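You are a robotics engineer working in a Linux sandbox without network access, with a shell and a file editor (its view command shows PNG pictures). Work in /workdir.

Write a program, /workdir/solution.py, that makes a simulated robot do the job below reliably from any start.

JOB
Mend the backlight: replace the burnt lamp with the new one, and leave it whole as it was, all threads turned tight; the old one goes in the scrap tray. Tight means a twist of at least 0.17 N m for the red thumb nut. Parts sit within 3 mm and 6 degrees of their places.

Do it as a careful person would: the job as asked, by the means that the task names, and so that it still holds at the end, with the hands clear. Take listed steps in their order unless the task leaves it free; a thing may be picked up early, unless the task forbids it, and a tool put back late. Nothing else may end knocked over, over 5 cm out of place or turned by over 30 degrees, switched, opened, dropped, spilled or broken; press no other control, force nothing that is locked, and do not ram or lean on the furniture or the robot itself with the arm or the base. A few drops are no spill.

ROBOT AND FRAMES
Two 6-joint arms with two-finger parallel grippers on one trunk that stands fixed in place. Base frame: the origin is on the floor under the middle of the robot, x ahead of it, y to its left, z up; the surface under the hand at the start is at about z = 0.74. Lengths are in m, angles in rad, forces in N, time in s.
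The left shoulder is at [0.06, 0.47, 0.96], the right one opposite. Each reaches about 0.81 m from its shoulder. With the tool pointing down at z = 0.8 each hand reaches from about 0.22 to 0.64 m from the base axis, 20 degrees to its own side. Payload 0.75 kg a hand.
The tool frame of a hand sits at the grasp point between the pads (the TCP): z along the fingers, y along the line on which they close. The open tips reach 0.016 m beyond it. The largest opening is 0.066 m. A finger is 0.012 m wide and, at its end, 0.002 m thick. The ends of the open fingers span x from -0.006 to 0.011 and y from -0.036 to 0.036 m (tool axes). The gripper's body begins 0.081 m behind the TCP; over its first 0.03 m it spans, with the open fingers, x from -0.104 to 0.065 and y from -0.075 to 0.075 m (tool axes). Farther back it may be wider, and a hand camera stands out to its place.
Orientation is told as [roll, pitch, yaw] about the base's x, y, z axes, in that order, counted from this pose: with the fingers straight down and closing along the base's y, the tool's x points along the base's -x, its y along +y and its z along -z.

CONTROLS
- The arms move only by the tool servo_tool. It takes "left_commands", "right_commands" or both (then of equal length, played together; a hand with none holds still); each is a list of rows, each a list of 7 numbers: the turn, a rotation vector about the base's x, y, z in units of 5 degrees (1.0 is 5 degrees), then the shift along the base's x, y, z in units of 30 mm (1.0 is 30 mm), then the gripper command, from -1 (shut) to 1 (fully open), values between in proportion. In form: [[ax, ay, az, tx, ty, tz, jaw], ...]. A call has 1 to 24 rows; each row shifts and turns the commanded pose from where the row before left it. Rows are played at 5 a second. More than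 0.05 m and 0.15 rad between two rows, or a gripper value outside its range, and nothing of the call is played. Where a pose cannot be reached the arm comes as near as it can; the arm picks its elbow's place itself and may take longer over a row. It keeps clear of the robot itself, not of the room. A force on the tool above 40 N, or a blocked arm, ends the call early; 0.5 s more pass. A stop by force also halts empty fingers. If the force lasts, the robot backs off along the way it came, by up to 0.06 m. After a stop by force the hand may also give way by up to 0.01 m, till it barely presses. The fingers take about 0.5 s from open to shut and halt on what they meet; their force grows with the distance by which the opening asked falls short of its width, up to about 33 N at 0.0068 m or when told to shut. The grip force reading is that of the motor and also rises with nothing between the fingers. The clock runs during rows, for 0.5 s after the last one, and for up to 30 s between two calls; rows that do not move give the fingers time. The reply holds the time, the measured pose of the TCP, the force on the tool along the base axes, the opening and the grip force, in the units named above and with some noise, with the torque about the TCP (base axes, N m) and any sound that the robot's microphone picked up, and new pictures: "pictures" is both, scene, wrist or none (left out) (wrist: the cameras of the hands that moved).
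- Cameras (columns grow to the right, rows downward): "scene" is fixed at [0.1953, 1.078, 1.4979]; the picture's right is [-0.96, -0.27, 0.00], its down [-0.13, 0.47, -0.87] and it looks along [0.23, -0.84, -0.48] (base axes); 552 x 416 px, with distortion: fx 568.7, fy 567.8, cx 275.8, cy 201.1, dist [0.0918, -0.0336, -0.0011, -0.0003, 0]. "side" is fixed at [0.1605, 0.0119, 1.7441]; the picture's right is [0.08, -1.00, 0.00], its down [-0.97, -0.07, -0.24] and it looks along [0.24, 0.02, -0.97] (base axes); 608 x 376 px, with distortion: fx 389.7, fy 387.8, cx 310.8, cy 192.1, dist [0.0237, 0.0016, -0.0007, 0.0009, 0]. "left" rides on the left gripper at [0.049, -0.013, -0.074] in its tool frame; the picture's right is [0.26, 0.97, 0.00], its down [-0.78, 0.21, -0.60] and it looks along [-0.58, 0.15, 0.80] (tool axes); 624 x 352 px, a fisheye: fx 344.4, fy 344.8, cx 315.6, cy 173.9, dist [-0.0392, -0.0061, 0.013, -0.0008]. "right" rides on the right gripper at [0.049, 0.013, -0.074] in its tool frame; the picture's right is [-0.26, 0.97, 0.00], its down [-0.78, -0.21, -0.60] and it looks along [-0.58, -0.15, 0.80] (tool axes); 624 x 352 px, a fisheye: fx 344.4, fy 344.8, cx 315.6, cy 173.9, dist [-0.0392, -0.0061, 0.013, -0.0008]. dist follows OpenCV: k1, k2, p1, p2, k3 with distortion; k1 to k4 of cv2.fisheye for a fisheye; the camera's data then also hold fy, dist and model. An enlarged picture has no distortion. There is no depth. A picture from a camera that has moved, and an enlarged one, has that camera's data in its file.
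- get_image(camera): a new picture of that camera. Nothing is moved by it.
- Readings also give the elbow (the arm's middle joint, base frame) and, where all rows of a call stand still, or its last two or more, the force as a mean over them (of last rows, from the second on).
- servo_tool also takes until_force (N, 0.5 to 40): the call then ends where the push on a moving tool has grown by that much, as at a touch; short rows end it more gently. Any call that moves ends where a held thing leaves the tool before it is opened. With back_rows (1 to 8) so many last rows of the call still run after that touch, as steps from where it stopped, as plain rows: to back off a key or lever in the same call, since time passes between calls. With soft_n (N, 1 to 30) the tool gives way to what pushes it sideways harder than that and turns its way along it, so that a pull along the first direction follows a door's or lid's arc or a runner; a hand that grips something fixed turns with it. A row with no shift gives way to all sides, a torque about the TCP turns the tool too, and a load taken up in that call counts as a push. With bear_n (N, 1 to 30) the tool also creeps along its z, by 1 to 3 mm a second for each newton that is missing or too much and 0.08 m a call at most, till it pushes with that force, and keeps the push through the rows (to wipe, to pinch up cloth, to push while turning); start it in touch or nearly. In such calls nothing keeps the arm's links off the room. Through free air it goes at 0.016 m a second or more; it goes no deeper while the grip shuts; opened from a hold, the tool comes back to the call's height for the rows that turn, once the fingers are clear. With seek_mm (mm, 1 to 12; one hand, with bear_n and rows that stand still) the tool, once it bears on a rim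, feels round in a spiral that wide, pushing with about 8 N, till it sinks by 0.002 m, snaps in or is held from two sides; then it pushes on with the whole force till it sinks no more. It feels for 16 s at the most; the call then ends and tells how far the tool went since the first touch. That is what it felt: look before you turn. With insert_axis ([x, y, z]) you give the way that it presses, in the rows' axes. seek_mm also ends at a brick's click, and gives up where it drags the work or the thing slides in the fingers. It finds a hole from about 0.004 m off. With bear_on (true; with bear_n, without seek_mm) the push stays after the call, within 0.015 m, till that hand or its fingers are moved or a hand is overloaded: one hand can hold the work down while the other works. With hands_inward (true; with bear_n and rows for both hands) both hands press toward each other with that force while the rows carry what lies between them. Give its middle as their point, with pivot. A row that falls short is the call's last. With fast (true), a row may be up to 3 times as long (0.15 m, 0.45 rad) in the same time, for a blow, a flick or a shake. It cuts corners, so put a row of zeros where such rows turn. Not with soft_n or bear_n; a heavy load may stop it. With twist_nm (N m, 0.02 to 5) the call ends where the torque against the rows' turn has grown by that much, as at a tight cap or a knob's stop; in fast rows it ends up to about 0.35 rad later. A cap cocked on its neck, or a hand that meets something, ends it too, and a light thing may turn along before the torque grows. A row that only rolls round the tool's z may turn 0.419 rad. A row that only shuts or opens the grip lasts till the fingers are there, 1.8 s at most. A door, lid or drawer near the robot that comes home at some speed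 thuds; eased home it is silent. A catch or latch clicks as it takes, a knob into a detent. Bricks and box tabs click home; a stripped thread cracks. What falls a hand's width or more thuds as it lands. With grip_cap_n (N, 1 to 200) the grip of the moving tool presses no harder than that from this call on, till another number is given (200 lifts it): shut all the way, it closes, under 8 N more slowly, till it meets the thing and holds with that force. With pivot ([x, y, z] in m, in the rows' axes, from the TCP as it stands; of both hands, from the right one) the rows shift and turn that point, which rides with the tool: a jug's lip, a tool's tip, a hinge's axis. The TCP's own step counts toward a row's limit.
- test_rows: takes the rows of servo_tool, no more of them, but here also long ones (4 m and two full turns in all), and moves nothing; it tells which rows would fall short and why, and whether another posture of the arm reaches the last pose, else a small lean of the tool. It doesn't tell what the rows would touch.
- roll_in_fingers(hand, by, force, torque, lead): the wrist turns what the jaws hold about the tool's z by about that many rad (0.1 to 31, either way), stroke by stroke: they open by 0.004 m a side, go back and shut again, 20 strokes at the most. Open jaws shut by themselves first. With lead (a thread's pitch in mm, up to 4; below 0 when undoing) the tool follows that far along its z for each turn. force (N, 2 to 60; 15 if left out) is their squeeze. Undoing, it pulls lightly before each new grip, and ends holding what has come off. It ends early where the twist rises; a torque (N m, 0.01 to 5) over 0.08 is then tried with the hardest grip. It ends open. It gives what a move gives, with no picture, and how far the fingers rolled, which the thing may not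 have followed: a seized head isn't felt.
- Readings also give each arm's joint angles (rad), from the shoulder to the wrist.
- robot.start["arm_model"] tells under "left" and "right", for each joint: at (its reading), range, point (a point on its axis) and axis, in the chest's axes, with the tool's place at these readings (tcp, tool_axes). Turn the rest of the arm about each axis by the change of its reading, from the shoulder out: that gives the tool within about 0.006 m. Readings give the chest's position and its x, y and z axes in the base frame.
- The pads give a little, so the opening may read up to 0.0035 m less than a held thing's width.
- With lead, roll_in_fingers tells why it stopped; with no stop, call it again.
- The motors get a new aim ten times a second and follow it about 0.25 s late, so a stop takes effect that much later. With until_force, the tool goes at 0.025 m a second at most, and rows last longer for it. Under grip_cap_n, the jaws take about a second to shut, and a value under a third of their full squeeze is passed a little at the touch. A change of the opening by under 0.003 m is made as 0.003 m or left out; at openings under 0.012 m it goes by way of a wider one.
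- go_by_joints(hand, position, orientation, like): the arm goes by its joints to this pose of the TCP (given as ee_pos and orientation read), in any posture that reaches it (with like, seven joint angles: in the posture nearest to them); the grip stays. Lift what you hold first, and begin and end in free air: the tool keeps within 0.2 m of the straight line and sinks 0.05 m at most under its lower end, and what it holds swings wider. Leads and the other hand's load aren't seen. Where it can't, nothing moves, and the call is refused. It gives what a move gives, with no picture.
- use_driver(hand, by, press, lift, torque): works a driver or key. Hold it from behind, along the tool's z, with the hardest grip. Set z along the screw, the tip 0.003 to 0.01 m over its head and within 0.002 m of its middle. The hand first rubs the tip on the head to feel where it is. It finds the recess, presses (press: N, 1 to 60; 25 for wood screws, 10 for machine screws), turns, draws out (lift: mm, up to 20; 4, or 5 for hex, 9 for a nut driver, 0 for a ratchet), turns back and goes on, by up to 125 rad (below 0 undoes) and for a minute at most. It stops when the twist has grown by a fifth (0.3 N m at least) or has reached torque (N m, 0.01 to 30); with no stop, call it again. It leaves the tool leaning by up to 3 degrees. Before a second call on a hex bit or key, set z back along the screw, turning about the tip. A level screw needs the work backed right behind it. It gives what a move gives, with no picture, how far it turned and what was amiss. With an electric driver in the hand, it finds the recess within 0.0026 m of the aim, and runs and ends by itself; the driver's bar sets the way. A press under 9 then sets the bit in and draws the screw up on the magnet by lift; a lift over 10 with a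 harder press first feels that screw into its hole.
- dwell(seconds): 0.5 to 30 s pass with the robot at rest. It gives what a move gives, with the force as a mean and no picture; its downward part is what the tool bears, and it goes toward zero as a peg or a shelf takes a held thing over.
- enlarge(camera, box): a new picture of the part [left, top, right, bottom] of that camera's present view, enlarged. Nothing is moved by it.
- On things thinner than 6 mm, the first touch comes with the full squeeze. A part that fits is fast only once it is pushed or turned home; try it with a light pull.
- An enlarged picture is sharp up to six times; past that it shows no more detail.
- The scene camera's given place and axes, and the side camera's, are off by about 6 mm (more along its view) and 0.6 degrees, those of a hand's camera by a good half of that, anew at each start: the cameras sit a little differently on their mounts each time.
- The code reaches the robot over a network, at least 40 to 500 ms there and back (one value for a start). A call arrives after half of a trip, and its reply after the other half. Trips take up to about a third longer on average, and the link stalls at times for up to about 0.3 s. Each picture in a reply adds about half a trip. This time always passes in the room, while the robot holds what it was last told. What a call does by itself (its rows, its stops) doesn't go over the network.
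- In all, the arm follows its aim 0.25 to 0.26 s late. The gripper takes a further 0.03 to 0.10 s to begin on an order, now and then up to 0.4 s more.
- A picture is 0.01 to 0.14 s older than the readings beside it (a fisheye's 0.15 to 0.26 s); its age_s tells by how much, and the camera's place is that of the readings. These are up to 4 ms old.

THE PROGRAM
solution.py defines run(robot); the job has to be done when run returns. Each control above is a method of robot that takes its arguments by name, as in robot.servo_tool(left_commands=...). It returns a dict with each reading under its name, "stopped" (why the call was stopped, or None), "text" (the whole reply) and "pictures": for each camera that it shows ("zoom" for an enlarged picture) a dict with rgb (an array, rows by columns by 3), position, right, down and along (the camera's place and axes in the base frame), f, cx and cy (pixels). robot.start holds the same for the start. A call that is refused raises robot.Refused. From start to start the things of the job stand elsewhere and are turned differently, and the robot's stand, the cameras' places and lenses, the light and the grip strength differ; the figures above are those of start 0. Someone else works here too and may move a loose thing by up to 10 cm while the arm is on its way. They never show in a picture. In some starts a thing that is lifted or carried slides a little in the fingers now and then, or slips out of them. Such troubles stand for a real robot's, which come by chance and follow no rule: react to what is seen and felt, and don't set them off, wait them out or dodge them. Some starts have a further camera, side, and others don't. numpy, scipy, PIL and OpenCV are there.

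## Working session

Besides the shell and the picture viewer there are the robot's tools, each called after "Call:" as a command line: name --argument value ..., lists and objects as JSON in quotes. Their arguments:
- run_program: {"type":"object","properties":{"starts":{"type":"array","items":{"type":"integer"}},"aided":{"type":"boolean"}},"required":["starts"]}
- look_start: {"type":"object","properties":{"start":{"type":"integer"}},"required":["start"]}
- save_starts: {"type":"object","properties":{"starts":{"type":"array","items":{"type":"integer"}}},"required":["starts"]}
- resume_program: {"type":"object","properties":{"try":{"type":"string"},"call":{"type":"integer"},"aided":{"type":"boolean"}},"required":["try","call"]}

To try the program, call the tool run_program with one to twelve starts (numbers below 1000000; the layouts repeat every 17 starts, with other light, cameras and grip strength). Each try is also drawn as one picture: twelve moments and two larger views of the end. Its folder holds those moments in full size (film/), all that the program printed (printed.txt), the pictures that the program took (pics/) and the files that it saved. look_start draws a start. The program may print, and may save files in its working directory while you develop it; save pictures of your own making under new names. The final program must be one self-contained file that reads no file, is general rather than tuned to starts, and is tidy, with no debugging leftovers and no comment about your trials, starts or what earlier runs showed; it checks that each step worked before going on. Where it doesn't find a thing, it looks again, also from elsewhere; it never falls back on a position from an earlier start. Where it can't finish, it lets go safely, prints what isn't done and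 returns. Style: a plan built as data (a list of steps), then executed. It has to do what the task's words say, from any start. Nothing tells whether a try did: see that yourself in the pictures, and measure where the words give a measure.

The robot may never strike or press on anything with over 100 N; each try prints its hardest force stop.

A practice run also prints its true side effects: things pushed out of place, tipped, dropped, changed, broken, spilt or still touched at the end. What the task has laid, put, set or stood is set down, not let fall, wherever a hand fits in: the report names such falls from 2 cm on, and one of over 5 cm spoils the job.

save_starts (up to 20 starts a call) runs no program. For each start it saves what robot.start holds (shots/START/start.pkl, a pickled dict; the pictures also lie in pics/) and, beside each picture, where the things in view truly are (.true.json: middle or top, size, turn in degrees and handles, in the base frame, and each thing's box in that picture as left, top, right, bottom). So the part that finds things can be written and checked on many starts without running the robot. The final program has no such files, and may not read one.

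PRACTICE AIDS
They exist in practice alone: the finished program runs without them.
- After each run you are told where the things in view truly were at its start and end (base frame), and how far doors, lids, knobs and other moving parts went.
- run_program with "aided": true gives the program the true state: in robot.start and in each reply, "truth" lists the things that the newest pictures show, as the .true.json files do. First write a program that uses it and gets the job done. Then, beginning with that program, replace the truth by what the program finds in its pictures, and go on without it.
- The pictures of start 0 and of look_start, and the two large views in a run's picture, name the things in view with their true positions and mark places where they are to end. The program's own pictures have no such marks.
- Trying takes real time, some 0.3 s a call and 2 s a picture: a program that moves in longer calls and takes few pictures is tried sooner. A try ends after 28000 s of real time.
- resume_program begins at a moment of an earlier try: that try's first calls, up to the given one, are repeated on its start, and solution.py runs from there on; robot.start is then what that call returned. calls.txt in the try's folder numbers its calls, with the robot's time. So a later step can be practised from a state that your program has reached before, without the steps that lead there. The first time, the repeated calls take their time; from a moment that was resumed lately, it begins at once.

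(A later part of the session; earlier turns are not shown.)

Call:
resume_program --try "054_start42" --call 355 --aided true

```text
start 42: the program ran to its end; ended at 846 s after 111 calls; force stops 1, the hardest at 40 N; side effects: lb base was pushed out of place; picture: runs/057_start42/film.png
truly, at the start (base frame, m): new lamp middle [0.326, -0.227, 0.753], turned 42.0 degrees; white reflector middle [0.475, 0.04, 0.774], turned -90.0 degrees; blue diffuser frame middle [0.475, 0.04, 0.788], turned -90.0 degrees; opal pane middle [0.475, 0.04, 0.796], turned -90.0 degrees; wooden field frame middle [0.475, 0.04, 0.806], turned -90.0 degrees; red thumb nut middle [0.475, 0.108, 0.819], turned -90.0 degrees; red thumb nut middle [0.475, -0.028, 0.819], turned -90.0 degrees; scrap tray top [0.52, -0.195, 0.752], turned 90.0 degrees; scrap tray middle [0.52, -0.195, 0.76], turned -90.0 degrees; repair kit board middle [0.45, 0.04, 0.748], turned -90.0 degrees; backlight base middle [0.475, 0.04, 0.786], turned -90.0 degrees
truly, at the end (base frame, m): new lamp middle [0.387, 0.27, 0.753], turned 1.0 degrees; white reflector middle [0.379, 0.12, 0.774], turned -90.0 degrees; blue diffuser frame middle [0.379, 0.12, 0.788], turned -90.0 degrees; opal pane middle [0.379, 0.12, 0.796], turned -90.0 degrees; wooden field frame middle [0.379, 0.12, 0.806], turned -90.0 degrees; red thumb nut middle [0.308, 0.174, 0.755], turned -59.0 degrees; red thumb nut middle [0.308, 0.049, 0.755], turned -49.0 degrees; scrap tray top [0.52, -0.195, 0.752], turned 90.0 degrees; backlight base middle [0.379, 0.121, 0.786], turned -90.0 degrees; repair kit board middle [0.45, 0.04, 0.748], turned -90.0 degrees; scrap tray middle [0.52, -0.195, 0.76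], turned -90.0 degrees; backlight leaflet middle [0.755, 0.02, 0.873], turned -78.0 degrees
put back #376 [378.0, 121.0, 774.0] -90.0 0 | [378.0, 121.0, 788.0] -90.0 0 | [378.0, 121.0, 796.0] -90.0 0 | [378.0, 121.0, 806.0] -90.0 0
off #407 [488.0, 268.0, 766.0] -90.0 0 | [488.0, 268.0, 780.0] -90.0 0 | [488.0, 268.0, 788.0] -90.0 0 | [488.0, 268.0, 798.0] -90.0 0
on #466 [379.0, 120.0, 774.0] -90.0 0 | [379.0, 120.0, 788.0] -90.0 0 | [379.0, 120.0, 796.0] -90.0 0 | [379.0, 120.0, 806.0] -90.0 0
```

```bash
cd /workdir && ls runs/057_start42 && cat runs/057_start42/log.txt | head -120; cat runs/057_start42/calls.txt | cut -c1-200 | head -40
```

```text
calls.pkl
calls.txt
film
film.png
log.pkl
log.txt
pics
printed.txt
solution.py
   #359 in hand pile of frames [-1.1, -0.8, -13.7] [-0.0, 1.54, 0.35] 0.95 186 w 0.0546
   #359 over seat [-13.9, -12.4, 12.6] hold [4.3, -0.8, 35.2]
   #359 over seat [-13.9, -12.4, 12.6] hold [4.3, -0.8, 35.2]
   #359 over seat [-13.9, -12.4, 12.6] hold [4.3, -0.8, 35.2]
   #359 over seat [-13.9, -12.4, 12.6] hold [4.3, -0.8, 35.2]
   #359 over seat [-13.9, -12.4, 12.6] hold [4.3, -0.8, 35.2]
   #360 press pile of frames from [10.0, -10.7, -8.0] to [5.0, -6.6, -5.3] [-1.04, -1.25, -0.73] F [-7.9, 7.2, 12.0]
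   #362 in hand pile of frames [-2.3, 0.4, 4.3] [-0.01, 4.64, 0.17] 0.91 175 w 0.0546
   #362 over seat [-9.0, -5.9, 13.8] hold [6.4, -0.4, 30.8]
   #372 sight l pile of frames (372.1 104.7 764.4|-90.4 t0.0) 1.0 235
   #373 sight l backlight (372.3 104.7 748.6|-90.4 t0.3) 1.0 352
== #376 take_off_pile
   #379 sight l backlight (372.2 104.6 747.8|-90.4 t0.3) 1.0 344
   #383 sight l backlight (372.0 104.7 747.6|-90.4 t0.2) 1.0 269
   #395 in hand pile of frames [0.0, -0.4, -0.2] [-0.08, 0.21, 0.03] 0.9 167 w 0.0549
   #400 in hand pile of frames [-0.0, -0.1, 0.0] [-0.1, 0.02, 0.0] 0.95 176 w 0.0549
   #401 press pile of frames from [-0.0, -0.5, -16.0] to [-1.9, 0.1, 0.8] [-0.08, -0.04, -0.1] F [-2.9, 1.1, 9.9]
   #406 sight l pile of frames (481.1 251.9 756.3|-90.4 t0.1) 1.0 230
== #407 refit_pile
   #411 sight l backlight (372.0 104.7 748.1|-90.5 t0.0) 0.99 150
   #415 sight l pile of frames (481.1 251.7 756.0|-90.4 t0.1) 1.0 232
   #419 sight l pile of frames (481.1 251.7 755.5|-90.4 t0.1) 0.98 221
   #426 in hand pile of frames [-0.4, -0.1, 0.3] [0.39, -0.34, -0.25] 0.97 181 w 0.0549
   #428 over seat [0.4, -2.7, 71.5] hold [4.1, -0.1, 23.3]
   #430 in hand pile of frames [-0.0, 0.1, -0.0] [0.17, 0.02, 0.03] 0.94 173 w 0.0549
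   #442 in hand pile of frames [0.0, 0.0, -0.0] [0.05, -0.0, 0.01] 0.94 175 w 0.0549
   #446 over seat [-0.5, -0.6, 51.8] hold [4.1, 0.1, 23.3]
   #446 over seat [-0.5, -0.6, 51.8] hold [4.1, 0.1, 23.3]
   #447 press pile of frames from [0.4, -0.3, -19.7] to [-0.5, 0.4, -0.6] [-0.35, -0.27, -0.03] F [-0.5, 1.0, 2.2]
   #449 in hand pile of frames [-0.1, 0.1, 0.0] [-0.01, 0.37, 0.01] 0.96 178 w 0.0549
   #449 over seat [0.2, 0.3, 32.2] hold [4.2, 0.2, 23.3]
   #449 over seat [0.2, 0.3, 32.2] hold [4.2, 0.2, 23.3]
   #450 press pile of frames from [-0.4, 0.5, -8.2] to [-0.8, 0.4, -0.2] [-0.28, 0.17, 0.01] F [0.3, -1.0, 1.0]
   #452 in hand pile of frames [0.0, 0.0, -0.0] [-0.01, 0.0, -0.0] 0.98 182 w 0.0549
   #452 over seat [0.2, 0.5, 24.1] hold [4.2, 0.2, 23.3]
   #452 over seat [0.2, 0.5, 24.1] hold [4.2, 0.2, 23.3]
   #453 press pile of frames from [-0.4, 0.2, -8.1] to [-0.7, 0.3, 0.4] [-0.36, -0.06, -0.03] F [-2.3, 0.5, 1.8]
   #455 in hand pile of frames [-0.0, -0.0, -0.0] [-0.0, 0.02, 0.01] 0.96 178 w 0.0549
   #455 over seat [0.3, 0.4, 15.4] hold [4.2, 0.2, 23.4]
   #455 over seat [0.3, 0.4, 15.4] hold [4.2, 0.2, 23.4]
   #456 press pile of frames from [-0.4, 0.4, -11.3] to [-0.8, 0.4, -0.5] [-0.12, 0.09, -0.02] F [0.2, -0.2, 2.1]
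   #458 in hand pile of frames [-0.0, -0.0, 0.0] [0.0, 0.02, 0.01] 0.95 176 w 0.0549
   #458 over seat [0.2, 0.4, 4.4] hold [4.2, 0.2, 23.3]
   #459 press pile of frames from [-0.4, 0.3, -4.4] to [-0.7, 0.4, 1.0] [-0.14, 0.07, 0.17] F [0.1, 0.5, 10.4]
   #464 sight l pile of frames (372.5 104.2 764.2|-90.6 t0.0) 1.0 227
   #465 sight l backlight (372.0 104.3 748.2|-90.6 t0.3) 1.0 338
1 1.8 s go_by_joints
2 3.4 s go_by_joints
3 4.8 s servo_tool
4 7.7 s servo_tool
5 9.0 s servo_tool
6 9.5 s enlarge
7 12.8 s servo_tool
8 14.7 s servo_tool
9 15.9 s servo_tool
10 16.5 s enlarge
11 20.3 s servo_tool
12 22.2 s servo_tool
13 22.7 s enlarge
14 25.0 s servo_tool
15 25.6 s enlarge
16 26.6 s enlarge
17 29.1 s servo_tool
18 30.4 s servo_tool
19 31.0 s enlarge
20 34.6 s servo_tool
21 35.9 s servo_tool
22 36.4 s enlarge
23 42.0 s servo_tool
24 43.5 s servo_tool
25 44.0 s enlarge
26 47.9 s servo_tool
27 49.2 s servo_tool
28 50.5 s servo_tool
29 51.0 s enlarge
30 54.6 s servo_tool
31 57.7 s servo_tool
32 59.6 s servo_tool
33 60.1 s enlarge
34 63.2 s servo_tool
35 63.8 s enlarge
36 64.8 s enlarge
37 68.1 s servo_tool
38 69.3 s servo_tool
39 69.8 s enlarge
40 72.6 s servo_tool
```

View /workdir/runs/057_start42/film.png

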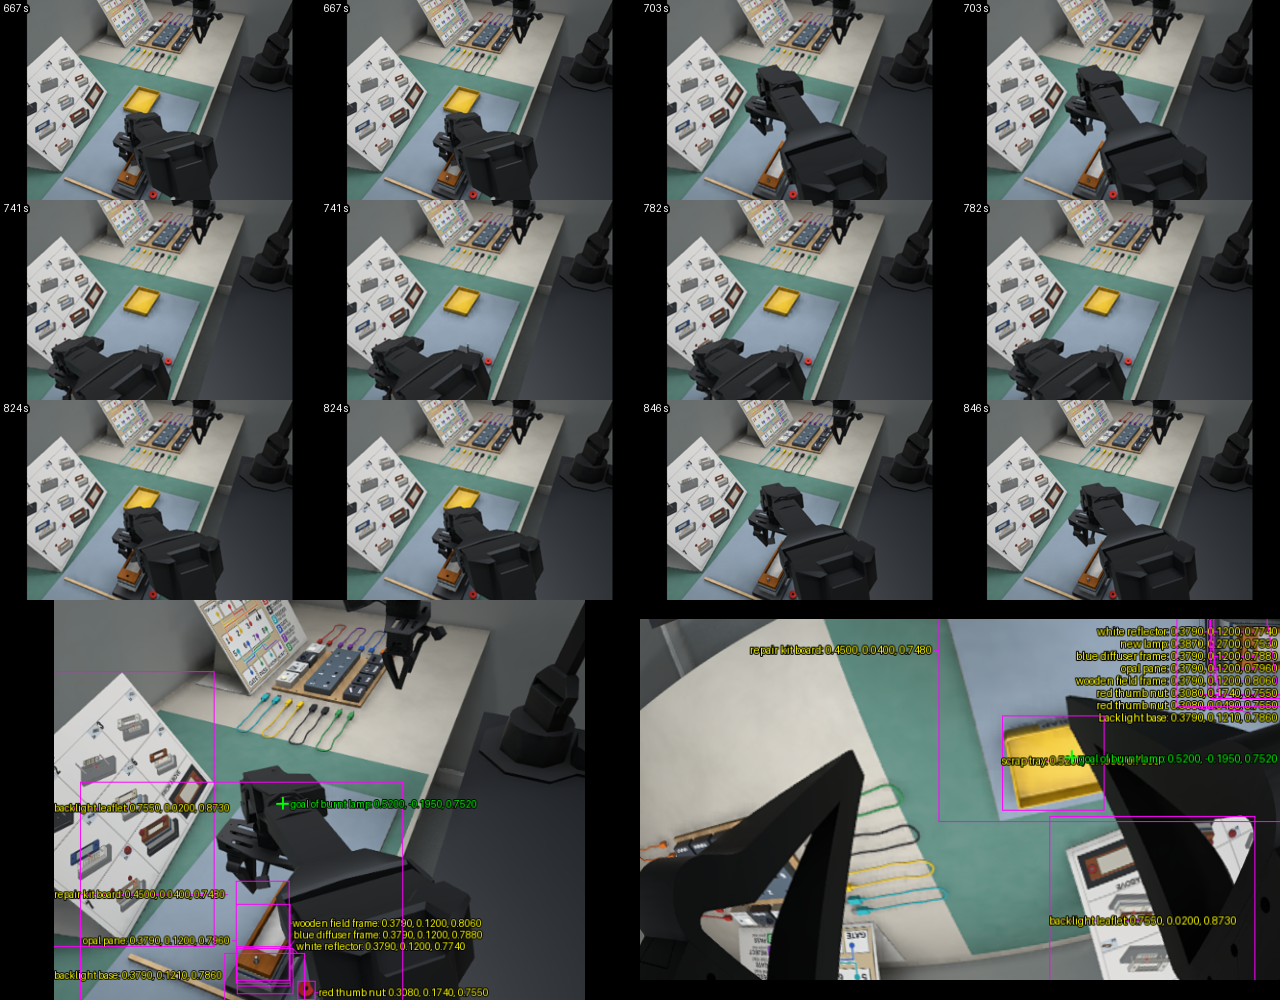

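```bash
cd /workdir && cat dev/p1_geom.py dev/p2_vis.py dev/p3_arm.py dev/p4_shapes.py dev/p5_job.py > solution.py && python3 -m py_compile solution.py && cp solution.py dev/final_v4.py && rm -rf dev_v4 && mkdir dev_v4 && cp dev/p[1-5]_*.py dev_v4/ && wc solution.py && sed -n 268,385p dev/p5_job.py
```

```text
 1632  9460 77958 solution.py
        for rise in stages:
            arm.glide(shift(z=rise) @ start, 0.04)
            if arm.tool[2, 3] < start[2, 3] + rise - 0.01:
                raise Failed("the %s has jammed" % thing.name)
        arm.glide(arm.nearest(shift(z=height) @ start), 0.025 if height < 0.02 else 0.04)
        self.check_hold(arm, thing.share if thing is self.pile else 0.5)
        if arm.hold[2, 3] > before + 0.007:
            raise Failed("the %s has sunk in the fingers" % thing.name)

    def check_hold(self, arm, share=0.5):
        """Sees that the thing is still in the fingers, and how it sits there."""
        view = arm.look(BOX_WIDE)
        if arm.empty() or arm.in_hand(view).share < share:
            raise Failed("the %s has slipped" % arm.held.name)
        return view

    def release(self, arm):
        thing = arm.held
        thing.place, arm.held = arm.tool @ arm.hold, None
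        arm.relax()
        arm.jaws(2 * (thing.half[1] + SPARE))
        arm.glide(arm.nearest(shift(z=thing.top + HOVER) @ arm.tool), 0.05)

    def carry(self, arm, place, height):
        """Takes the held thing to that height over the place."""
        goal = self.tool_for(arm, arm.held, place, arm.hold)
        if goal is None:
            raise Failed("the %s hand cannot take the %s there" % (arm.side, arm.held.name))
        arm.travel(shift(z=height) @ goal, self.headroom(arm, goal), 0.1)

    def set_down(self, arm, place):
        thing = arm.held
        self.carry(arm, place, 0.015)
        self.check_hold(arm, 0.0)
        if arm.land(self.tool_for(arm, thing, place, arm.hold, 0.42)) > 0.009 and thing is not self.pile:
            self.blocked.append((place, thing.half, place[2, 3] + thing.top))
            raise Failed("something lies under the %s" % thing.name)
        self.release(arm)
        thing.place[2, 3] = place[2, 3]
        self.sight(arm, thing)

    def bring(self, thing, place, arm):
        """Has this arm pick the thing up for the place; the other hands it over where it must."""
        try:
            self.pick(arm, thing, place)
        except OutOfReach:
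            other, between = self.right if arm is self.left else self.left, self.spot_between(thing, self.bodies(thing))
            self.pick(other, thing, between)
            self.set_down(other, between)
            self.pick(arm, thing, place)

    def pick(self, arm, thing, goal):
        thing.place = self.place_of(thing)
        self.grip(arm, thing, self.choose_grip(arm, thing, goal))
        self.lift(arm, BOARD + STUD_TOP + 0.017 - thing.place[2, 3] if thing is self.pile else 0.015)

    # -- the steps

    def find_backlight(self):
        for arm in (self.left, self.right):
            self.park(arm)
        if self.base.place is None:
            self.find(self.base)
        self.base.place = self.base.place @ turn(z=np.pi * (self.base.place[1, 0] > 0))

    def calibrate(self):
        self.study(self.left, self.base, STUDIES)
        self.study(self.right, self.base, STUDIES[:2])
        if not (self.left.knows_seat and self.right.knows_seat):
            raise Failed("the fingers are not to be made out")

    def find_the_rest(self):
        for thing in (self.tray, self.new, self.rails):
            if thing.place is None:
                self.find(thing)
                if thing is self.tray and self.nearer(thing.place[:3, 3]) is self.right:
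                    self.study(self.right, self.tray, STUDIES[1:3], 0.01)

    def lay_out(self):
        """Chooses where the backlight is worked on and where its frames rest meanwhile."""
        self.hover(self.left, self.base, self.choose_grip(self.left, self.base, self.base.place))
        self.home, self.home_errors, yaw = self.base.level(), self.left.errors, yaw_of(self.base.place)
        ends = [self.home[:2, 0] * x for x in (-STUD, STUD)]
        fixed = [body for thing in (self.rails, self.tray) for body in thing.bodies(thing.place)]
        self.work = self.spot(self.base, lambda points: np.linalg.norm(points - self.home[:2, 3], axis=1) / 2 + sum(
            self.strain(self.left, points + end, 0.53) for end in ends), [yaw], fixed, 0.015)
        self.reserved = self.base.bodies(self.work)
        rails, far = self.board() @ shift(y=-BOARD_SHIFT, z=RAIL_TOP), np.arange(-0.11, 0.101, 0.005)
        places = [rails @ shift(x, y) @ turn(z=-np.pi / 2) for x in far for y in (0, 0.008, 0.016)]
        points = np.array([place[:2, 3] for place in places])
        space = room(self.pile, points, yaw_of(places[0]), self.reserved)
        cost = np.linalg.norm(points - self.work[:2, 3], axis=1) + self.strain(self.left, points, 0.52)
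        self.shelf = places[(cost - 6 * np.minimum(space, 0.025)).argmin()]
        between = self.spot_between(self.burnt, fixed + self.reserved)
        self.reserved = self.reserved + self.pile.bodies(self.shelf) + self.burnt.bodies(between)

    def lay_lamp_ready(self):
        way = [body for t in (0, 0.33, 0.67) for body in self.base.bodies(pose(t * (self.work - self.home)[:3, 3]) @ self.home)]
        place = self.spot(self.new, lambda points: np.linalg.norm(points - self.work[:2, 3], axis=1) / 3 + self.strain(
            self.left, points, 0.5), bodies=self.bodies(self.new) + self.reserved + way)
        self.bring(self.new, place, self.left)
        self.set_down(self.left, place)

    def slide_backlight(self, goal, within):
        arm = self.left
        for allowed in [within] * 4 + [0.01]:
            miss = gap(self.base.level(), goal)
            if norm(miss[:2]) < allowed and abs(miss[5]) < 10 * allowed:
                return
            self.grip(arm, self.base, self.choose_grip(arm, self.base, goal))
            arm.shove(shift(z=self.base.place[2, 3] - goal[2, 3]) @ goal @ inv(arm.hold))
            self.release(arm)
            self.sight(arm, self.base, 0.004)
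        raise Failed("the backlight does not stay where it is put")

    def draw_near(self):
        self.slide_backlight(self.work, 0.006)
        self.left.loosen()
```

```bash
cd /workdir && cat dev/p3_arm.py
```

```text
# ---------------------------------------------------------------- arms

JOINTS = [0, 1, 3, 4, 5, 6]
MOUNT = {"left": twist([0.04858, -0.01287, -0.07398, -0.5438, -0.4185, 1.2640]),
         "right": twist([0.04858, 0.01287, -0.07398, -0.4482, -0.5824, 1.7590])}
PLAY = np.array([0.003, 0.014, 0.004, 0.0015, 0.002, 0.006])  # rad that a command runs ahead of its joint
SAG = np.array([0.0, -0.02, -0.008, 0.0, 0.0, 0.0])  # rad between command and joint under the arm's weight
TIP = 0.016  # fingertips beyond the TCP
PAD = 0.003  # middle of the fingertips along the tool's x
OPEN, SWING = 0.066, 2.8  # the fingers' widest opening; the wrist's roll to either side
FINGER_LINES = 1e-3 * np.array([[[0.0, -0.2, 15.8], [6.5, -0.1, 16.0], [0, -1, 1]],
                                [[-2.9, 0.3, 10.8], [-13.3, 3.2, -17.8], [-1, -1, 0]],
                                [[9.4, 3.4, 12.2], [13.0, 11.2, -5.6], [1, 1, 1]]])
FINGER_HULL = 1e-3 * np.array([[-1.5, -0.3, 16], [9, -0.3, 16], [9, 2, 16], [-1.5, 2, 16], [-22, 5, -42],
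                               [24, 5, -42], [20, 27, -40], [-20, 27, -40], [14, 30, -18], [14, 42, -30]])
BOX_WIDE, BOX_NEAR = [70, 0, 554, 352], [130, 20, 490, 230]  # parts of a hand camera's picture


class Arm:
    """One arm: its kinematics, what its camera has taught about their errors, and its moves."""

    def __init__(self, robot, side):
        self.robot, self.side = robot, side
        model, chest = robot.start["arm_model"][side], np.array(robot.start["chest position"])
        self.home = np.array(model["at"])[JOINTS]
        self.limits = np.array(model["range"])[JOINTS]
        self.points = np.array(model["point"])[JOINTS] + chest
        self.axes = np.array(model["axis"])[JOINTS]
        self.axes /= np.linalg.norm(self.axes, axis=1, keepdims=True)
        axes = Rotation.from_matrix(np.array(model["tool_axes"]).T).as_matrix()
        self.home_tool = pose(np.array(model["tcp"]) + chest, axes)
        # errors: six joint offsets, the shoulder's place, the camera's seat, two wrist joints' give
        self.errors = np.zeros(17)
        self.doubt = np.diag(np.square([0.05] + [0.025] * 5 + [0.025, 0.025, 0.015] + [0.0035] * 3 + [0.006] * 3 + [0.05] * 2))
        self.q = self.home
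        self._read(robot.start)
        self.sag, self.command, self.opening = SAG, self.q, OPEN
        self.adrift, self.still, self.knows_seat = True, True, False  # adrift: the command is not known exactly
        self.held, self.hold = None, None  # the thing in the fingers, and its pose in the tool's frame

    # -- kinematics

    def _chain(self, q):
        T, points, axes = np.eye(4), [], []
        for point, axis, angle in zip(self.points, self.axes, q - self.home):
            points.append(apply(T, point))
            axes.append(T[:3, :3] @ axis)
            R = rotmat(axis * angle)
            T = T @ pose(point - R @ point, R)
        T = T @ self.home_tool
        return T, np.vstack([np.cross(axes, T[:3, 3] - points).T, np.transpose(axes)])

    def _true(self, q, errors):
        J = self._chain(q)[1]
        q = q + errors[:6] + np.r_[0, 0, 0, errors[15:] * J[2, 3:5], 0]
        T, J = self._chain(q)
        return pose(errors[6:9]) @ T, J

    def _seat(self, errors):
        return MOUNT[self.side] @ twist(errors[9:15])

    def solve(self, goal, q=None, true=True):
        """Joint readings that put the tool at the goal, or None."""
        q = np.array(self.q if q is None else q)
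        for _ in range(40):
            T, J = self._true(q, self.errors) if true else self._chain(q)
            miss = gap(T, goal)
            if np.abs(miss).max() < 2e-6:
                return q
            step = np.linalg.solve(J.T @ J + 1e-6 * np.eye(6), J.T @ miss)
            q += step * min(1.0, 0.4 / np.abs(step).max())
            q[2] = max(q[2], 0.22)
        return None

    @property
    def tool(self):
        return self._true(self.q, self.errors)[0]

    @property
    def seat(self):
        return self._seat(self.errors)

    # -- readings and pictures

    def _read(self, reply):
        side = self.side
        self.reply = reply
        self.width, self.twist = reply[side + "_gripper_width"], reply[side + "_ft_torque"][2]
        q = np.array(reply[side + "_joint angles"])[JOINTS]
        R = Rotation.from_euler("xyz", reply[side + "_orientation"]).as_matrix() @ DOWN[:3, :3]
        self._refine(q, pose(reply[side + "_ee_pos"], R), 6e-4)

    def _refine(self, q, tool, turn_noise):
        """Blends the coarse joint readings with the finer reading of the tool's pose."""
        T, J = self._chain(q)
        w = 1 / np.square([1e-4] * 3 + [turn_noise] * 3)
        self.q = q + np.linalg.solve(J.T @ (J * w[:, None]) + np.eye(6) / 1e-3 ** 2, J.T @ (w * gap(T, tool)))

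    def look(self, box=BOX_NEAR):
        if not self.still:
            self.rest()
        view = View(self.robot.enlarge(camera=self.side, box=box)["pictures"]["zoom"])
        self._refine(self.q, view.camera @ inv(MOUNT[self.side]), 1e-4)
        view.camera = self.tool @ self.seat
        view.slopes = self._slopes(lambda errors: self._true(self.q, errors)[0] @ self._seat(errors))
        J = adjoint(inv(view.camera) @ pose(self.tool[:3, 3])) @ self._chain(self.q)[1]
        view.doubt = view.slopes @ self.doubt @ view.slopes.T + J @ J.T * 8e-4 ** 2 + spread(2e-4, 2e-4, 1e-3, 1e-3)
        for side in (-1, 1):
            view.mask_out(apply(inv(self.seat), (FINGER_HULL + [0, self.width / 2, 0]) * [1, side, 1]))
        return view

    def _slopes(self, camera):
        back = inv(camera(self.errors))
        return np.transpose([untwist(back @ camera(self.errors + step)) / 1e-5 for step in 1e-5 * np.eye(17)])

    def learn(self, slopes, fit):
        """Learns the arm's errors from how far a fit lies from its guess."""
        gain = self.doubt @ slopes.T @ np.linalg.inv(fit.doubt)
        self.errors = self.errors + gain @ untwist(fit.guess @ inv(fit.seen))
        self.doubt = self.doubt - gain @ (fit.doubt - fit.left) @ gain.T

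    def learn_seat(self):
        """Finds how the camera sits on its mount from the outline of the fingers, at two openings."""
        def fingers(eye):
            lines = FINGER_LINES + np.outer([1, 1, 0], [0, self.width / 2, 0])
            return [line_edge("black", *line * [1, side, 1], 0.001) for side in (-1, 1) for line in lines]
        slopes, fits = self._slopes(self._seat), []
        for opening in (0.036, OPEN):
            self.jaws(opening)
            view = self.look()
            view.free = np.ones_like(view.free)
            fits.append(Fit(view, fingers, inv(self.seat), slopes @ self.doubt @ slopes.T + spread(1e-4, 1e-4, 2e-4, 2e-4)))
        self.knows_seat = all(fit.good(0.7) for fit in fits) and norm(gap(fits[0].seen, fits[1].seen)[:3]) < 0.0015
        if self.knows_seat:
            self.learn(slopes, fits[1])

    def loosen(self):
        """Allows for a new landmark, whose place is known only roughly."""
        self.doubt = self.doubt + np.diag(np.square([0.006] + [0.002] * 5 + [0.003] * 3 + [0] * 8))

    def in_hand(self, view):
        """Fits the held thing, takes over its pose in the fingers, and masks it out of the view."""
        thing, fits = self.held, []
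        snug = np.diag(np.square([0.003, 0.0006, 0.003, 0.01, 0.06, 0.01]))
        if thing.round:  # its picture does not tell its depth
            snug = spread(0.001, 1e-5, 1e-5, 1e-5)
        top = shift(z=thing.top)
        slid = adjoint(top) @ spread(0.002, 0.004, 0.06, 0.01) @ adjoint(top).T
        for hold, doubt in [(self.hold, snug)] + [(shift(z=sunk) @ self.hold @ top @ turn(x=roll) @ inv(top), slid)
                                                  for roll in (0, 0.14, -0.14) for sunk in thing.slides]:
            guess = inv(self.seat) @ hold
            fits.append(Fit(view, thing.outline, guess, adjoint(guess) @ doubt @ adjoint(guess).T, thing.rough))
            if fits[-1].good(0.75):
                break
        fit = max(fits, key=lambda fit: fit.share)
        if fit.good(0.6):
            self.hold = self.seat @ fit.seen
        view.mask_out(apply(inv(self.seat) @ self.hold, thing.corners()), 6)
        if thing.slides:
            self.square_hold()
        return fit

    def square_hold(self):
        """The fingers keep the layer that they grip level and centred, however those above it lean or slide."""
        top, roll = shift(z=self.held.top - 0.006), np.arctan(self.hold[2, 1] / self.hold[2, 2])
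        if abs(roll) > 0.04:
            self.hold = self.hold @ top @ turn(x=-roll) @ inv(top) @ shift(z=-PLATE[1] * abs(roll))
        self.hold[1, 3] = np.clip(self.hold[1, 3], -0.001, 0.001)

    def empty(self):
        return self.width < 2 * min(self.held.half[1], PLATE[1]) - 0.006

    def reach(self, point):
        return norm(point[:2] - self.points[1][:2] - self.errors[6:8])

    def heading(self, point):
        towards = point - self.points[1]
        return np.arctan2(towards[1], towards[0])

    def overlook(self, point, distance, yaw, pitch=0.0):
        """A pose that shows the point in the clear part of the picture; the hand leans out if it must."""
        camera, heading = self.seat[:3, 3], self.heading(point)
        ray = np.array([-0.32, -6 * camera[1], 0.945])
        for lean in np.arange(0, 0.9, 0.07):
            R = level((0, 0, 0), heading) @ turn(y=-lean) @ turn(z=yaw - heading) @ turn(y=pitch) @ DOWN
            goal = pose(point - R[:3, :3] @ (camera + distance * ray), R)
            q = self.posture(goal, 0.7)
            if q is not None and q[4] > 0.3 and abs(q[5]) < SWING:
                return goal
        return None

    # -- moves

    def _load(self, q):
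        """How hard the arm's weight bears on each joint, against a middling posture."""
        return np.array([1, (self.reach(self._chain(q)[0][:3, 3]) / 0.49) ** 2, 1, 1, 1, 1])

    def _hold(self, q):
        """The command that would hold the joints there if they had no friction."""
        return q + self.sag * self._load(q)

    def wake(self, q):
        """Goes by the joints to these readings; from then on the command is known exactly."""
        self.command = self._hold(q)
        goal = self._chain(self.command)[0]
        angles = Rotation.from_matrix((goal @ DOWN)[:3, :3]).as_euler("xyz")
        self._read(self.robot.go_by_joints(hand=self.side, position=goal[:3, 3].tolist(), orientation=angles.tolist(),
                                           like=np.insert(self.command, 2, 0).tolist()))
        self.adrift, self.still = bool(self.reply["stopped"]), False

    def play(self, rows):
        self.still = not np.any(rows)
        rows = [[float(v) for v in row] + [self.opening / OPEN * 2 - 1] for row in rows]
        for first in range(0, len(rows), 24):
            self._read(self.robot.servo_tool(**{self.side + "_commands": rows[first:first + 24]}))
            if self.reply["stopped"]:
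                self.command, self.adrift = self._hold(self.q), True
                raise Failed("the %s hand was stopped: %s" % (self.side, self.reply["stopped"]))

    def rest(self, rows=1):
        self.play(np.zeros((rows, 6)))

    def jaws(self, opening):
        self.opening = min(opening, OPEN)
        self.rest(3)

    def drive(self, commands):
        """Takes the command through these joint angles, one set a row."""
        rows = []
        for command in commands:
            step = gap(self._chain(self.command)[0], self._chain(command)[0])
            longest = 0.145 if (command - self.command)[:5].any() else 0.41
            parts = int(max(norm(step[:3]) / 0.048, norm(step[3:]) / longest)) + 1
            rows += [np.r_[step[3:] / np.radians(5), step[:3] / 0.03] / parts] * parts
            self.command = command
        self.play(rows)

    def follow(self, path, free=True):
        """Drives through joint readings, taking up each joint's play as it sets off."""
        lead = np.clip((self.command - self._hold(self.q)) / (PLAY * self._load(self.q)), -1, 1)
        last, run, commands = self.q, np.zeros(6), []
        for q in path:
            way = np.sign(q - last) * (np.abs(q - last) > 3e-4)
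            run = np.where(way * run < 0, 0, run) + q - last
            lead, last = np.where(way != 0, way, lead), q
            commands.append(self._hold(q) + lead * PLAY * self._load(q))
        self.drive(commands)
        if free:
            self.sag = self.sag - 0.1 * np.clip(self.q - last, -0.01, 0.01) * (np.abs(run) > 0.015)

    def line(self, goal, speed):
        """Joint readings that take the TCP to the goal in a straight line, easing in and out."""
        start, end = self.tool, self.posture(goal)
        if end is None:
            raise Failed("the %s hand cannot reach %s" % (self.side, goal[:3, 3].round(3)))
        length = norm(goal[:3, 3] - start[:3, 3])
        n = int(max(length / (0.2 * speed), np.abs(end - self.q).max() / min(0.13, 2 * speed)) * 1.2) + 1
        path = []
        for t in np.arange(1, n + 1) / n:
            t -= np.sin(2 * np.pi * t) / (8 * np.pi)
            q = self.q + t * (end - self.q)
            straight = self.solve(pose(start[:3, 3] + t * (goal - start)[:3, 3], self._true(q, self.errors)[0]), q)
            path.append(q if straight is None else straight)
        return path

    def glide(self, goal, speed=0.15, free=True):
        self.follow(self.line(goal, speed), free)

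    def posture(self, goal, bend=0.42):
        """Joint readings for the goal with the elbow up and bent at least so far, or None."""
        heading = self.heading(goal[:3, 3])
        roll = wrap(yaw_of(goal @ DOWN) - heading)
        q = self.solve(goal, [heading * self.axes[0, 2], 0.6, 1.1, 0.0, 1.45, roll * self.axes[5, 2]])
        if q is None or q[2] < bend or (q < self.limits[:, 0] + 0.04).any() or (q > self.limits[:, 1] - 0.04).any():
            return None
        return q

    def trim(self, step):
        """One small correction of the joints that leaves the sticky shoulder where it is."""
        step = step * [1, 0, 1, 1, 1, 1]
        lead = 0.5 * np.clip(self.command - self._hold(self.q), -PLAY, PLAY) * [1, 0, 1, 1, 1, 1]
        lead = np.where(np.abs(step) > 0.25 * PLAY, PLAY * np.sign(step), lead)
        self.drive([self._hold(self.q + step) + lead])

    def settle(self, goal, within, height=0.002, tries=10):
        """Corrects until the readings put the tool at the goal; the demand eases with each try."""
        weights = np.array([1, 1, 0.5, 0.05, 0.05, 0.06])
        for done in range(tries):
            miss, J = gap(self.tool, goal), self._chain(self.q)[1]
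            if norm(miss[:2]) < within * (1 + done / tries) and abs(miss[2]) < height and norm(miss[3:]) < 0.016:
                return
            if abs(np.linalg.solve(J, miss)[1]) > 0.014:
                self.glide(goal, 0.05)
            else:
                self.trim(np.linalg.lstsq(J * weights[:, None] * [1, 0, 1, 1, 1, 1], miss * weights, rcond=None)[0])

    def sunk(self, q, height):
        """These joint readings, with the shoulder alone turned to put the TCP at that height."""
        for _ in range(3):
            T, J = self._true(q, self.errors)
            q = q + np.eye(6)[1] * (height - T[2, 3]) / J[2, 1]
        return q

    def aim(self, goal, hover):
        """Hovers so that the shoulder alone can take the tool down to the goal, however it sticks."""
        end = self.posture(goal)
        above = self._true(self.sunk(end, goal[2, 3] + hover), self.errors)[0]
        if norm(gap(self.tool, above)[:3]) > 0.003:
            self.glide(above, 0.04)
        for done in range(12):
            miss = gap(self._true(self.sunk(self.q, goal[2, 3]), self.errors)[0], goal)
            if norm(miss[:2]) < 0.0004 * (1 + done / 8) and norm(miss[3:]) < 0.012:
                return
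            self.trim(end - self.q)

    def dip(self, height):
        self.relax()
        self.follow(np.linspace(self.q, self.sunk(self.q, height), 5)[1:], free=False)

    def nearest(self, goal):
        """The goal, drawn in toward the shoulder as far as need be."""
        inward = rotmat((0, 0, self.heading(goal[:3, 3])))[:, 0]
        drawn = (pose(-pull * inward) @ goal for pull in np.arange(0, 0.2, 0.005))
        return next((T for T in drawn if self.posture(T, 0.55) is not None), goal)

    def rise(self, height, speed=0.08):
        """Goes straight up to that height, if it is below it."""
        if self.tool[2, 3] < height - 0.004:
            self.glide(self.nearest(shift(z=height - self.tool[2, 3]) @ self.tool), speed)

    def travel(self, goal, height, speed=0.15):
        """Goes to the goal and keeps above that height on the way."""
        if norm(gap(self.tool, goal)[:2]) > 0.02 or norm(gap(self.tool, goal)[3:]) > 0.3:
            self.rise(height)
            if goal[2, 3] < height - 0.004:
                self.glide(self.nearest(shift(z=height - goal[2, 3]) @ goal), speed)
                speed = 0.08
        self.glide(self.nearest(goal), speed)

    def shove(self, goal):
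        """Slides a gripped thing over the board. A push outward bends the arm down, so it is aimed higher."""
        way = goal[:2, 3] - self.tool[:2, 3]
        rise = 0.012 * max(np.cos(np.arctan2(way[1], way[0]) - self.heading(goal[:3, 3])), 0)
        self.follow([q + rise * np.linalg.inv(self._chain(q)[1])[:, 2] for q in self.line(goal, 0.04)], free=False)
        for _ in range(8):
            miss = gap(self.tool, goal) * [1, 1, 0, 0, 0, 1]
            if norm(miss[:2]) < 0.001 and abs(miss[5]) < 0.008:
                break
            self.nudge(miss * min(0.7, 0.004 / (norm(miss[:2]) + 1e-9)))

    def press(self, goal, beyond):
        """Goes down gently and aims beyond the goal; tells how far above the goal it came to rest."""
        self.glide(shift(z=-beyond) @ goal, 0.02, free=False)
        return self.tool[2, 3] - goal[2, 3]

    def land(self, goal):
        """Presses on the goal, and on past it for as long as nothing bears the load."""
        for deeper in np.arange(0, 0.045, 0.004):
            over = self.press(shift(z=-deeper) @ goal, 0.004)
            if over > -0.0025:
                break
        return over

    def relax(self):
        """Puts the command in the middle of the play, so that the arm neither creeps nor pushes."""
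        self.drive([self._hold(self.q)])

    def roll(self, to):
        """Rolls the last joint to that reading."""
        angles = np.linspace(self.command[5], to, int(abs(to - self.command[5]) / 0.4) + 2)[1:]
        self.drive([np.r_[self.command[:5], angle] for angle in angles])

    def wind(self, end, twist):
        """Rolls clockwise toward that reading, step by step, till it twice meets the twist; tells whether it did."""
        felt, met = 0.0, 0
        while met < 2 and self.command[5] > end:
            self.roll(max(self.command[5] - np.clip(1.5 * (twist - felt), 0.07, 0.35), end))
            felt = self.twist
            if felt > twist / 2:
                self.rest()
                felt = (felt + self.twist) / 2
            met += felt >= twist
        return met == 2

    def wiggle(self):
        """Stirs the fingertips round, so that a part pressed on a pin finds its way."""
        angles = np.linspace(0, 4 * np.pi, 17)[1:]
        stir = [np.sin(a / 4) * np.array([0, 0, 0, 0.012 * np.cos(a), 0.012 * np.sin(a), 0]) for a in angles]
        self.drive(self.command + np.array(stir))

    def nudge(self, step):
        """Shifts and turns the command a little, without regard to the play."""
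        self.drive([self.command + np.linalg.solve(self._chain(self.command)[1], step)])
```

Call:
run_program --starts '[44,45,46,47]'

```text
start 44: the program ran to its end; ended at 1334 s after 967 calls; force stops 0; side effects: none; picture: runs/058_start44/film.png
truly, at the start (base frame, m): new lamp middle [0.283, -0.192, 0.753], turned -66.0 degrees; white reflector middle [0.425, 0.04, 0.774], turned -90.0 degrees; blue diffuser frame middle [0.425, 0.04, 0.788], turned -90.0 degrees; opal pane middle [0.425, 0.04, 0.796], turned -90.0 degrees; wooden field frame middle [0.425, 0.04, 0.806], turned -90.0 degrees; red thumb nut middle [0.425, 0.108, 0.819], turned -90.0 degrees; red thumb nut middle [0.425, -0.028, 0.819], turned -90.0 degrees; scrap tray top [0.47, -0.195, 0.752], turned 90.0 degrees; backlight base middle [0.425, 0.04, 0.786], turned -90.0 degrees; repair kit board middle [0.4, 0.04, 0.748], turned -90.0 degrees; scrap tray middle [0.47, -0.195, 0.76], turned -90.0 degrees; backlight leaflet middle [0.701, 0.056, 0.873], turned -97.0 degrees
truly, at the end (base frame, m): new lamp middle [0.425, 0.041, 0.769], turned 90.0 degrees; white reflector middle [0.425, 0.041, 0.774], turned -90.0 degrees; blue diffuser frame middle [0.425, 0.041, 0.788], turned -90.0 degrees; opal pane middle [0.425, 0.041, 0.796], turned -90.0 degrees; wooden field frame middle [0.425, 0.041, 0.806], turned -90.0 degrees; red thumb nut middle [0.424, 0.109, 0.819], turned -81.0 degrees; red thumb nut middle [0.424, -0.027, 0.819], turned -105.0 degrees; burnt lamp middle [0.473, -0.191, 0.757], turned -90.0 degrees; scrap tray top [0.47, -0.195, 0.752], turned 90.0 degrees; scrap tray middle [0.47, -0.195, 0.76], turned -90.0 degrees; backlight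 base middle [0.424, 0.041, 0.786], turned -90.0 degrees; repair kit board middle [0.4, 0.04, 0.748], turned -90.0 degrees
lay the new lamp ready: the left hand was stopped: stopped in row 11 (left hand): the held thing left the tool; the commanded pose is now the measured one
The backlight is mended.

start 45: the program ran to its end; ended at 1340 s after 946 calls; force stops 0; side effects: none; picture: runs/058_start45/film.png
truly, at the start (base frame, m): new lamp middle [0.337, -0.189, 0.753], turned 40.0 degrees; white reflector middle [0.475, 0.14, 0.774], turned -90.0 degrees; blue diffuser frame middle [0.475, 0.14, 0.788], turned -90.0 degrees; opal pane middle [0.475, 0.14, 0.796], turned -90.0 degrees; wooden field frame middle [0.475, 0.14, 0.806], turned -90.0 degrees; red thumb nut middle [0.475, 0.208, 0.819], turned -90.0 degrees; red thumb nut middle [0.475, 0.072, 0.819], turned -90.0 degrees; scrap tray top [0.52, -0.095, 0.752], turned 90.0 degrees; scrap tray middle [0.52, -0.095, 0.76], turned -90.0 degrees; repair kit board middle [0.45, 0.14, 0.748], turned -90.0 degrees; backlight base middle [0.475, 0.14, 0.786], turned -90.0 degrees
truly, at the end (base frame, m): new lamp middle [0.477, 0.141, 0.769], turned -90.0 degrees; white reflector middle [0.477, 0.141, 0.774], turned -90.0 degrees; blue diffuser frame middle [0.477, 0.141, 0.788], turned -90.0 degrees; opal pane middle [0.477, 0.141, 0.796], turned -90.0 degrees; wooden field frame middle [0.477, 0.141, 0.806], turned -90.0 degrees; red thumb nut middle [0.476, 0.209, 0.819], turned -67.0 degrees; red thumb nut middle [0.476, 0.073, 0.819], turned -62.0 degrees; burnt lamp middle [0.524, -0.096, 0.757], turned -90.0 degrees; scrap tray top [0.522, -0.093, 0.752],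 turned 91.0 degrees; repair kit board middle [0.45, 0.14, 0.748], turned -90.0 degrees; backlight base middle [0.476, 0.141, 0.786], turned -90.0 degrees; scrap tray middle [0.522, -0.093, 0.76], turned -89.0 degrees
put the burnt lamp in the scrap tray: the scrap tray is not where it was
put the burnt lamp in the scrap tray: something lies under the burnt lamp
The backlight is mended.

start 46: the program ran to its end; ended at 1364 s after 933 calls; force stops 0; side effects: none; picture: runs/058_start46/film.png
truly, at the start (base frame, m): new lamp middle [0.32, -0.151, 0.753], turned 142.0 degrees; white reflector middle [0.475, 0.04, 0.774], turned -90.0 degrees; blue diffuser frame middle [0.475, 0.04, 0.788], turned -90.0 degrees; opal pane middle [0.475, 0.04, 0.796], turned -90.0 degrees; wooden field frame middle [0.475, 0.04, 0.806], turned -90.0 degrees; red thumb nut middle [0.475, 0.108, 0.819], turned -90.0 degrees; red thumb nut middle [0.475, -0.028, 0.819], turned -90.0 degrees; scrap tray top [0.496, -0.172, 0.752], turned -130.0 degrees; scrap tray middle [0.496, -0.172, 0.76], turned 50.0 degrees; backlight base middle [0.475, 0.04, 0.786], turned -90.0 degrees; repair kit board middle [0.45, 0.04, 0.748], turned -90.0 degrees
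truly, at the end (base frame, m): new lamp middle [0.473, 0.04, 0.769], turned 89.0 degrees; white reflector middle [0.473, 0.04, 0.774], turned -91.0 degrees; blue diffuser frame middle [0.473, 0.04, 0.788], turned -91.0 degrees; opal pane middle [0.473, 0.04, 0.796], turned -91.0 degrees; wooden field frame middle [0.473, 0.04, 0.806], turned -91.0 degrees; red thumb nut middle [0.475, 0.108, 0.819], turned -61.0 degrees; red thumb nut middle [0.471, -0.028, 0.819], turned -64.0 degrees; burnt lamp middle [0.498, -0.171, 0.757], turned -130.0 degrees; scrap tray top [0.496, -0.172, 0.752], turned -130.0 degrees; scrap tray middle [0.496, -0.172, 0.76], turned 50.0 degrees; repair kit board middle [0.45, 0.04, 0.748], turned -90.0 degrees; backlight base middle [0.473, 0.04, 0.786], turned -91.0 degrees
The backlight is mended.

start 47: the program ran to its end; ended at 1289 s after 887 calls; force stops 0; side effects: none; picture: runs/058_start47/film.png
truly, at the start (base frame, m): new lamp middle [0.31, -0.119, 0.753], turned 99.0 degrees; white reflector middle [0.475, 0.14, 0.774], turned -90.0 degrees; blue diffuser frame middle [0.475, 0.14, 0.788], turned -90.0 degrees; opal pane middle [0.475, 0.14, 0.796], turned -90.0 degrees; wooden field frame middle [0.475, 0.14, 0.806], turned -90.0 degrees; red thumb nut middle [0.475, 0.208, 0.819], turned -90.0 degrees; red thumb nut middle [0.475, 0.072, 0.819], turned -90.0 degrees; scrap tray top [0.457, -0.109, 0.752], turned -96.0 degrees; scrap tray middle [0.457, -0.109, 0.76], turned 84.0 degrees; backlight base middle [0.475, 0.14, 0.786], turned -90.0 degrees; repair kit board middle [0.45, 0.14, 0.748], turned -90.0 degrees
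truly, at the end (base frame, m): new lamp middle [0.476, 0.14, 0.769], turned 91.0 degrees; white reflector middle [0.476, 0.14, 0.774], turned -89.0 degrees; blue diffuser frame middle [0.476, 0.14, 0.788], turned -89.0 degrees; opal pane middle [0.476, 0.14, 0.796], turned -89.0 degrees; wooden field frame middle [0.476, 0.14, 0.806], turned -89.0 degrees; red thumb nut middle [0.475, 0.208, 0.819], turned -63.0 degrees; red thumb nut middle [0.477, 0.072, 0.819], turned -63.0 degrees; burnt lamp middle [0.457, -0.109, 0.757], turned -96.0 degrees; scrap tray top [0.457, -0.109, 0.752], turned -96.0 degrees; repair kit board middle [0.45, 0.14, 0.748], turned -90.0 degrees; backlight base middle [0.476, 0.14, 0.786], turned -89.0 degrees; scrap tray middle [0.457, -0.109, 0.76], turned 84.0 degrees
The backlight is mended.
```

```bash
cd /workdir && ls runs/058_start45 && cat runs/058_start45/printed.txt && ls runs/058_start45/pics | wc -l && ls runs/058_start45/pics | grep png | tr '\n' ' ' | cut -c1-4000
```

```text
calls.txt
film
film.png
pics
printed.txt
solution.py
put the burnt lamp in the scrap tray: the scrap tray is not where it was
put the burnt lamp in the scrap tray: something lies under the burnt lamp
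The backlight is mended.
316
000_left.png 000_right.png 000_scene.png 000_side.png 007_zoom.png 012_zoom.png 016_zoom.png 018_zoom.png 019_zoom.png 023_zoom.png 027_zoom.png 031_zoom.png 035_zoom.png 040_zoom.png 042_zoom.png 043_zoom.png 047_zoom.png 051_zoom.png 056_zoom.png 061_zoom.png 065_zoom.png 069_zoom.png 074_zoom.png 080_zoom.png 084_zoom.png 088_zoom.png 094_zoom.png 099_zoom.png 1006_zoom.png 108_zoom.png 114_zoom.png 121_zoom.png 128_zoom.png 133_zoom.png 142_zoom.png 148_zoom.png 155_zoom.png 159_zoom.png 164_zoom.png 184_zoom.png 187_zoom.png 190_zoom.png 194_zoom.png 199_zoom.png 205_zoom.png 213_zoom.png 222_zoom.png 230_zoom.png 240_zoom.png 258_zoom.png 266_zoom.png 273_zoom.png 279_zoom.png 286_zoom.png 291_zoom.png 298_zoom.png 303_zoom.png 308_zoom.png 316_zoom.png 322_zoom.png 329_zoom.png 335_zoom.png 342_zoom.png 348_zoom.png 356_zoom.png 364_zoom.png 373_zoom.png 378_zoom.png 384_zoom.png 388_zoom.png 393_zoom.png 403_zoom.png 408_zoom.png 415_zoom.png 419_zoom.png 423_zoom.png 433_zoom.png 439_zoom.png 445_zoom.png 451_zoom.png 455_zoom.png 462_zoom.png 466_zoom.png 471_zoom.png 478_zoom.png 485_zoom.png 492_zoom.png 496_zoom.png 500_zoom.png 504_zoom.png 511_zoom.png 515_zoom.png 518_zoom.png 524_zoom.png 530_zoom.png 534_zoom.png 545_zoom.png 550_zoom.png 553_zoom.png 559_zoom.png 564_zoom.png 570_zoom.png 574_zoom.png 578_zoom.png 582_zoom.png 589_zoom.png 594_zoom.png 597_zoom.png 602_zoom.png 605_zoom.png 609_zoom.png 612_zoom.png 618_zoom.png 619_zoom.png 623_zoom.png 627_zoom.png 637_zoom.png 642_zoom.png 650_zoom.png 659_zoom.png 662_zoom.png 667_zoom.png 677_zoom.png 682_zoom.png 688_zoom.png 694_zoom.png 701_zoom.png 708_zoom.png 714_zoom.png 724_zoom.png 740_zoom.png 748_zoom.png 781_zoom.png 785_zoom.png 796_zoom.png 802_zoom.png 813_zoom.png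 818_zoom.png 821_zoom.png 826_zoom.png 831_zoom.png 836_zoom.png 841_zoom.png 847_zoom.png 855_zoom.png 862_zoom.png 876_zoom.png 888_zoom.png 897_zoom.png 908_zoom.png 938_zoom.png 943_zoom.png 961_zoom.png 964_zoom.png 968_zoom.png 981_zoom.png 984_zoom.png 988_zoom.png 
```

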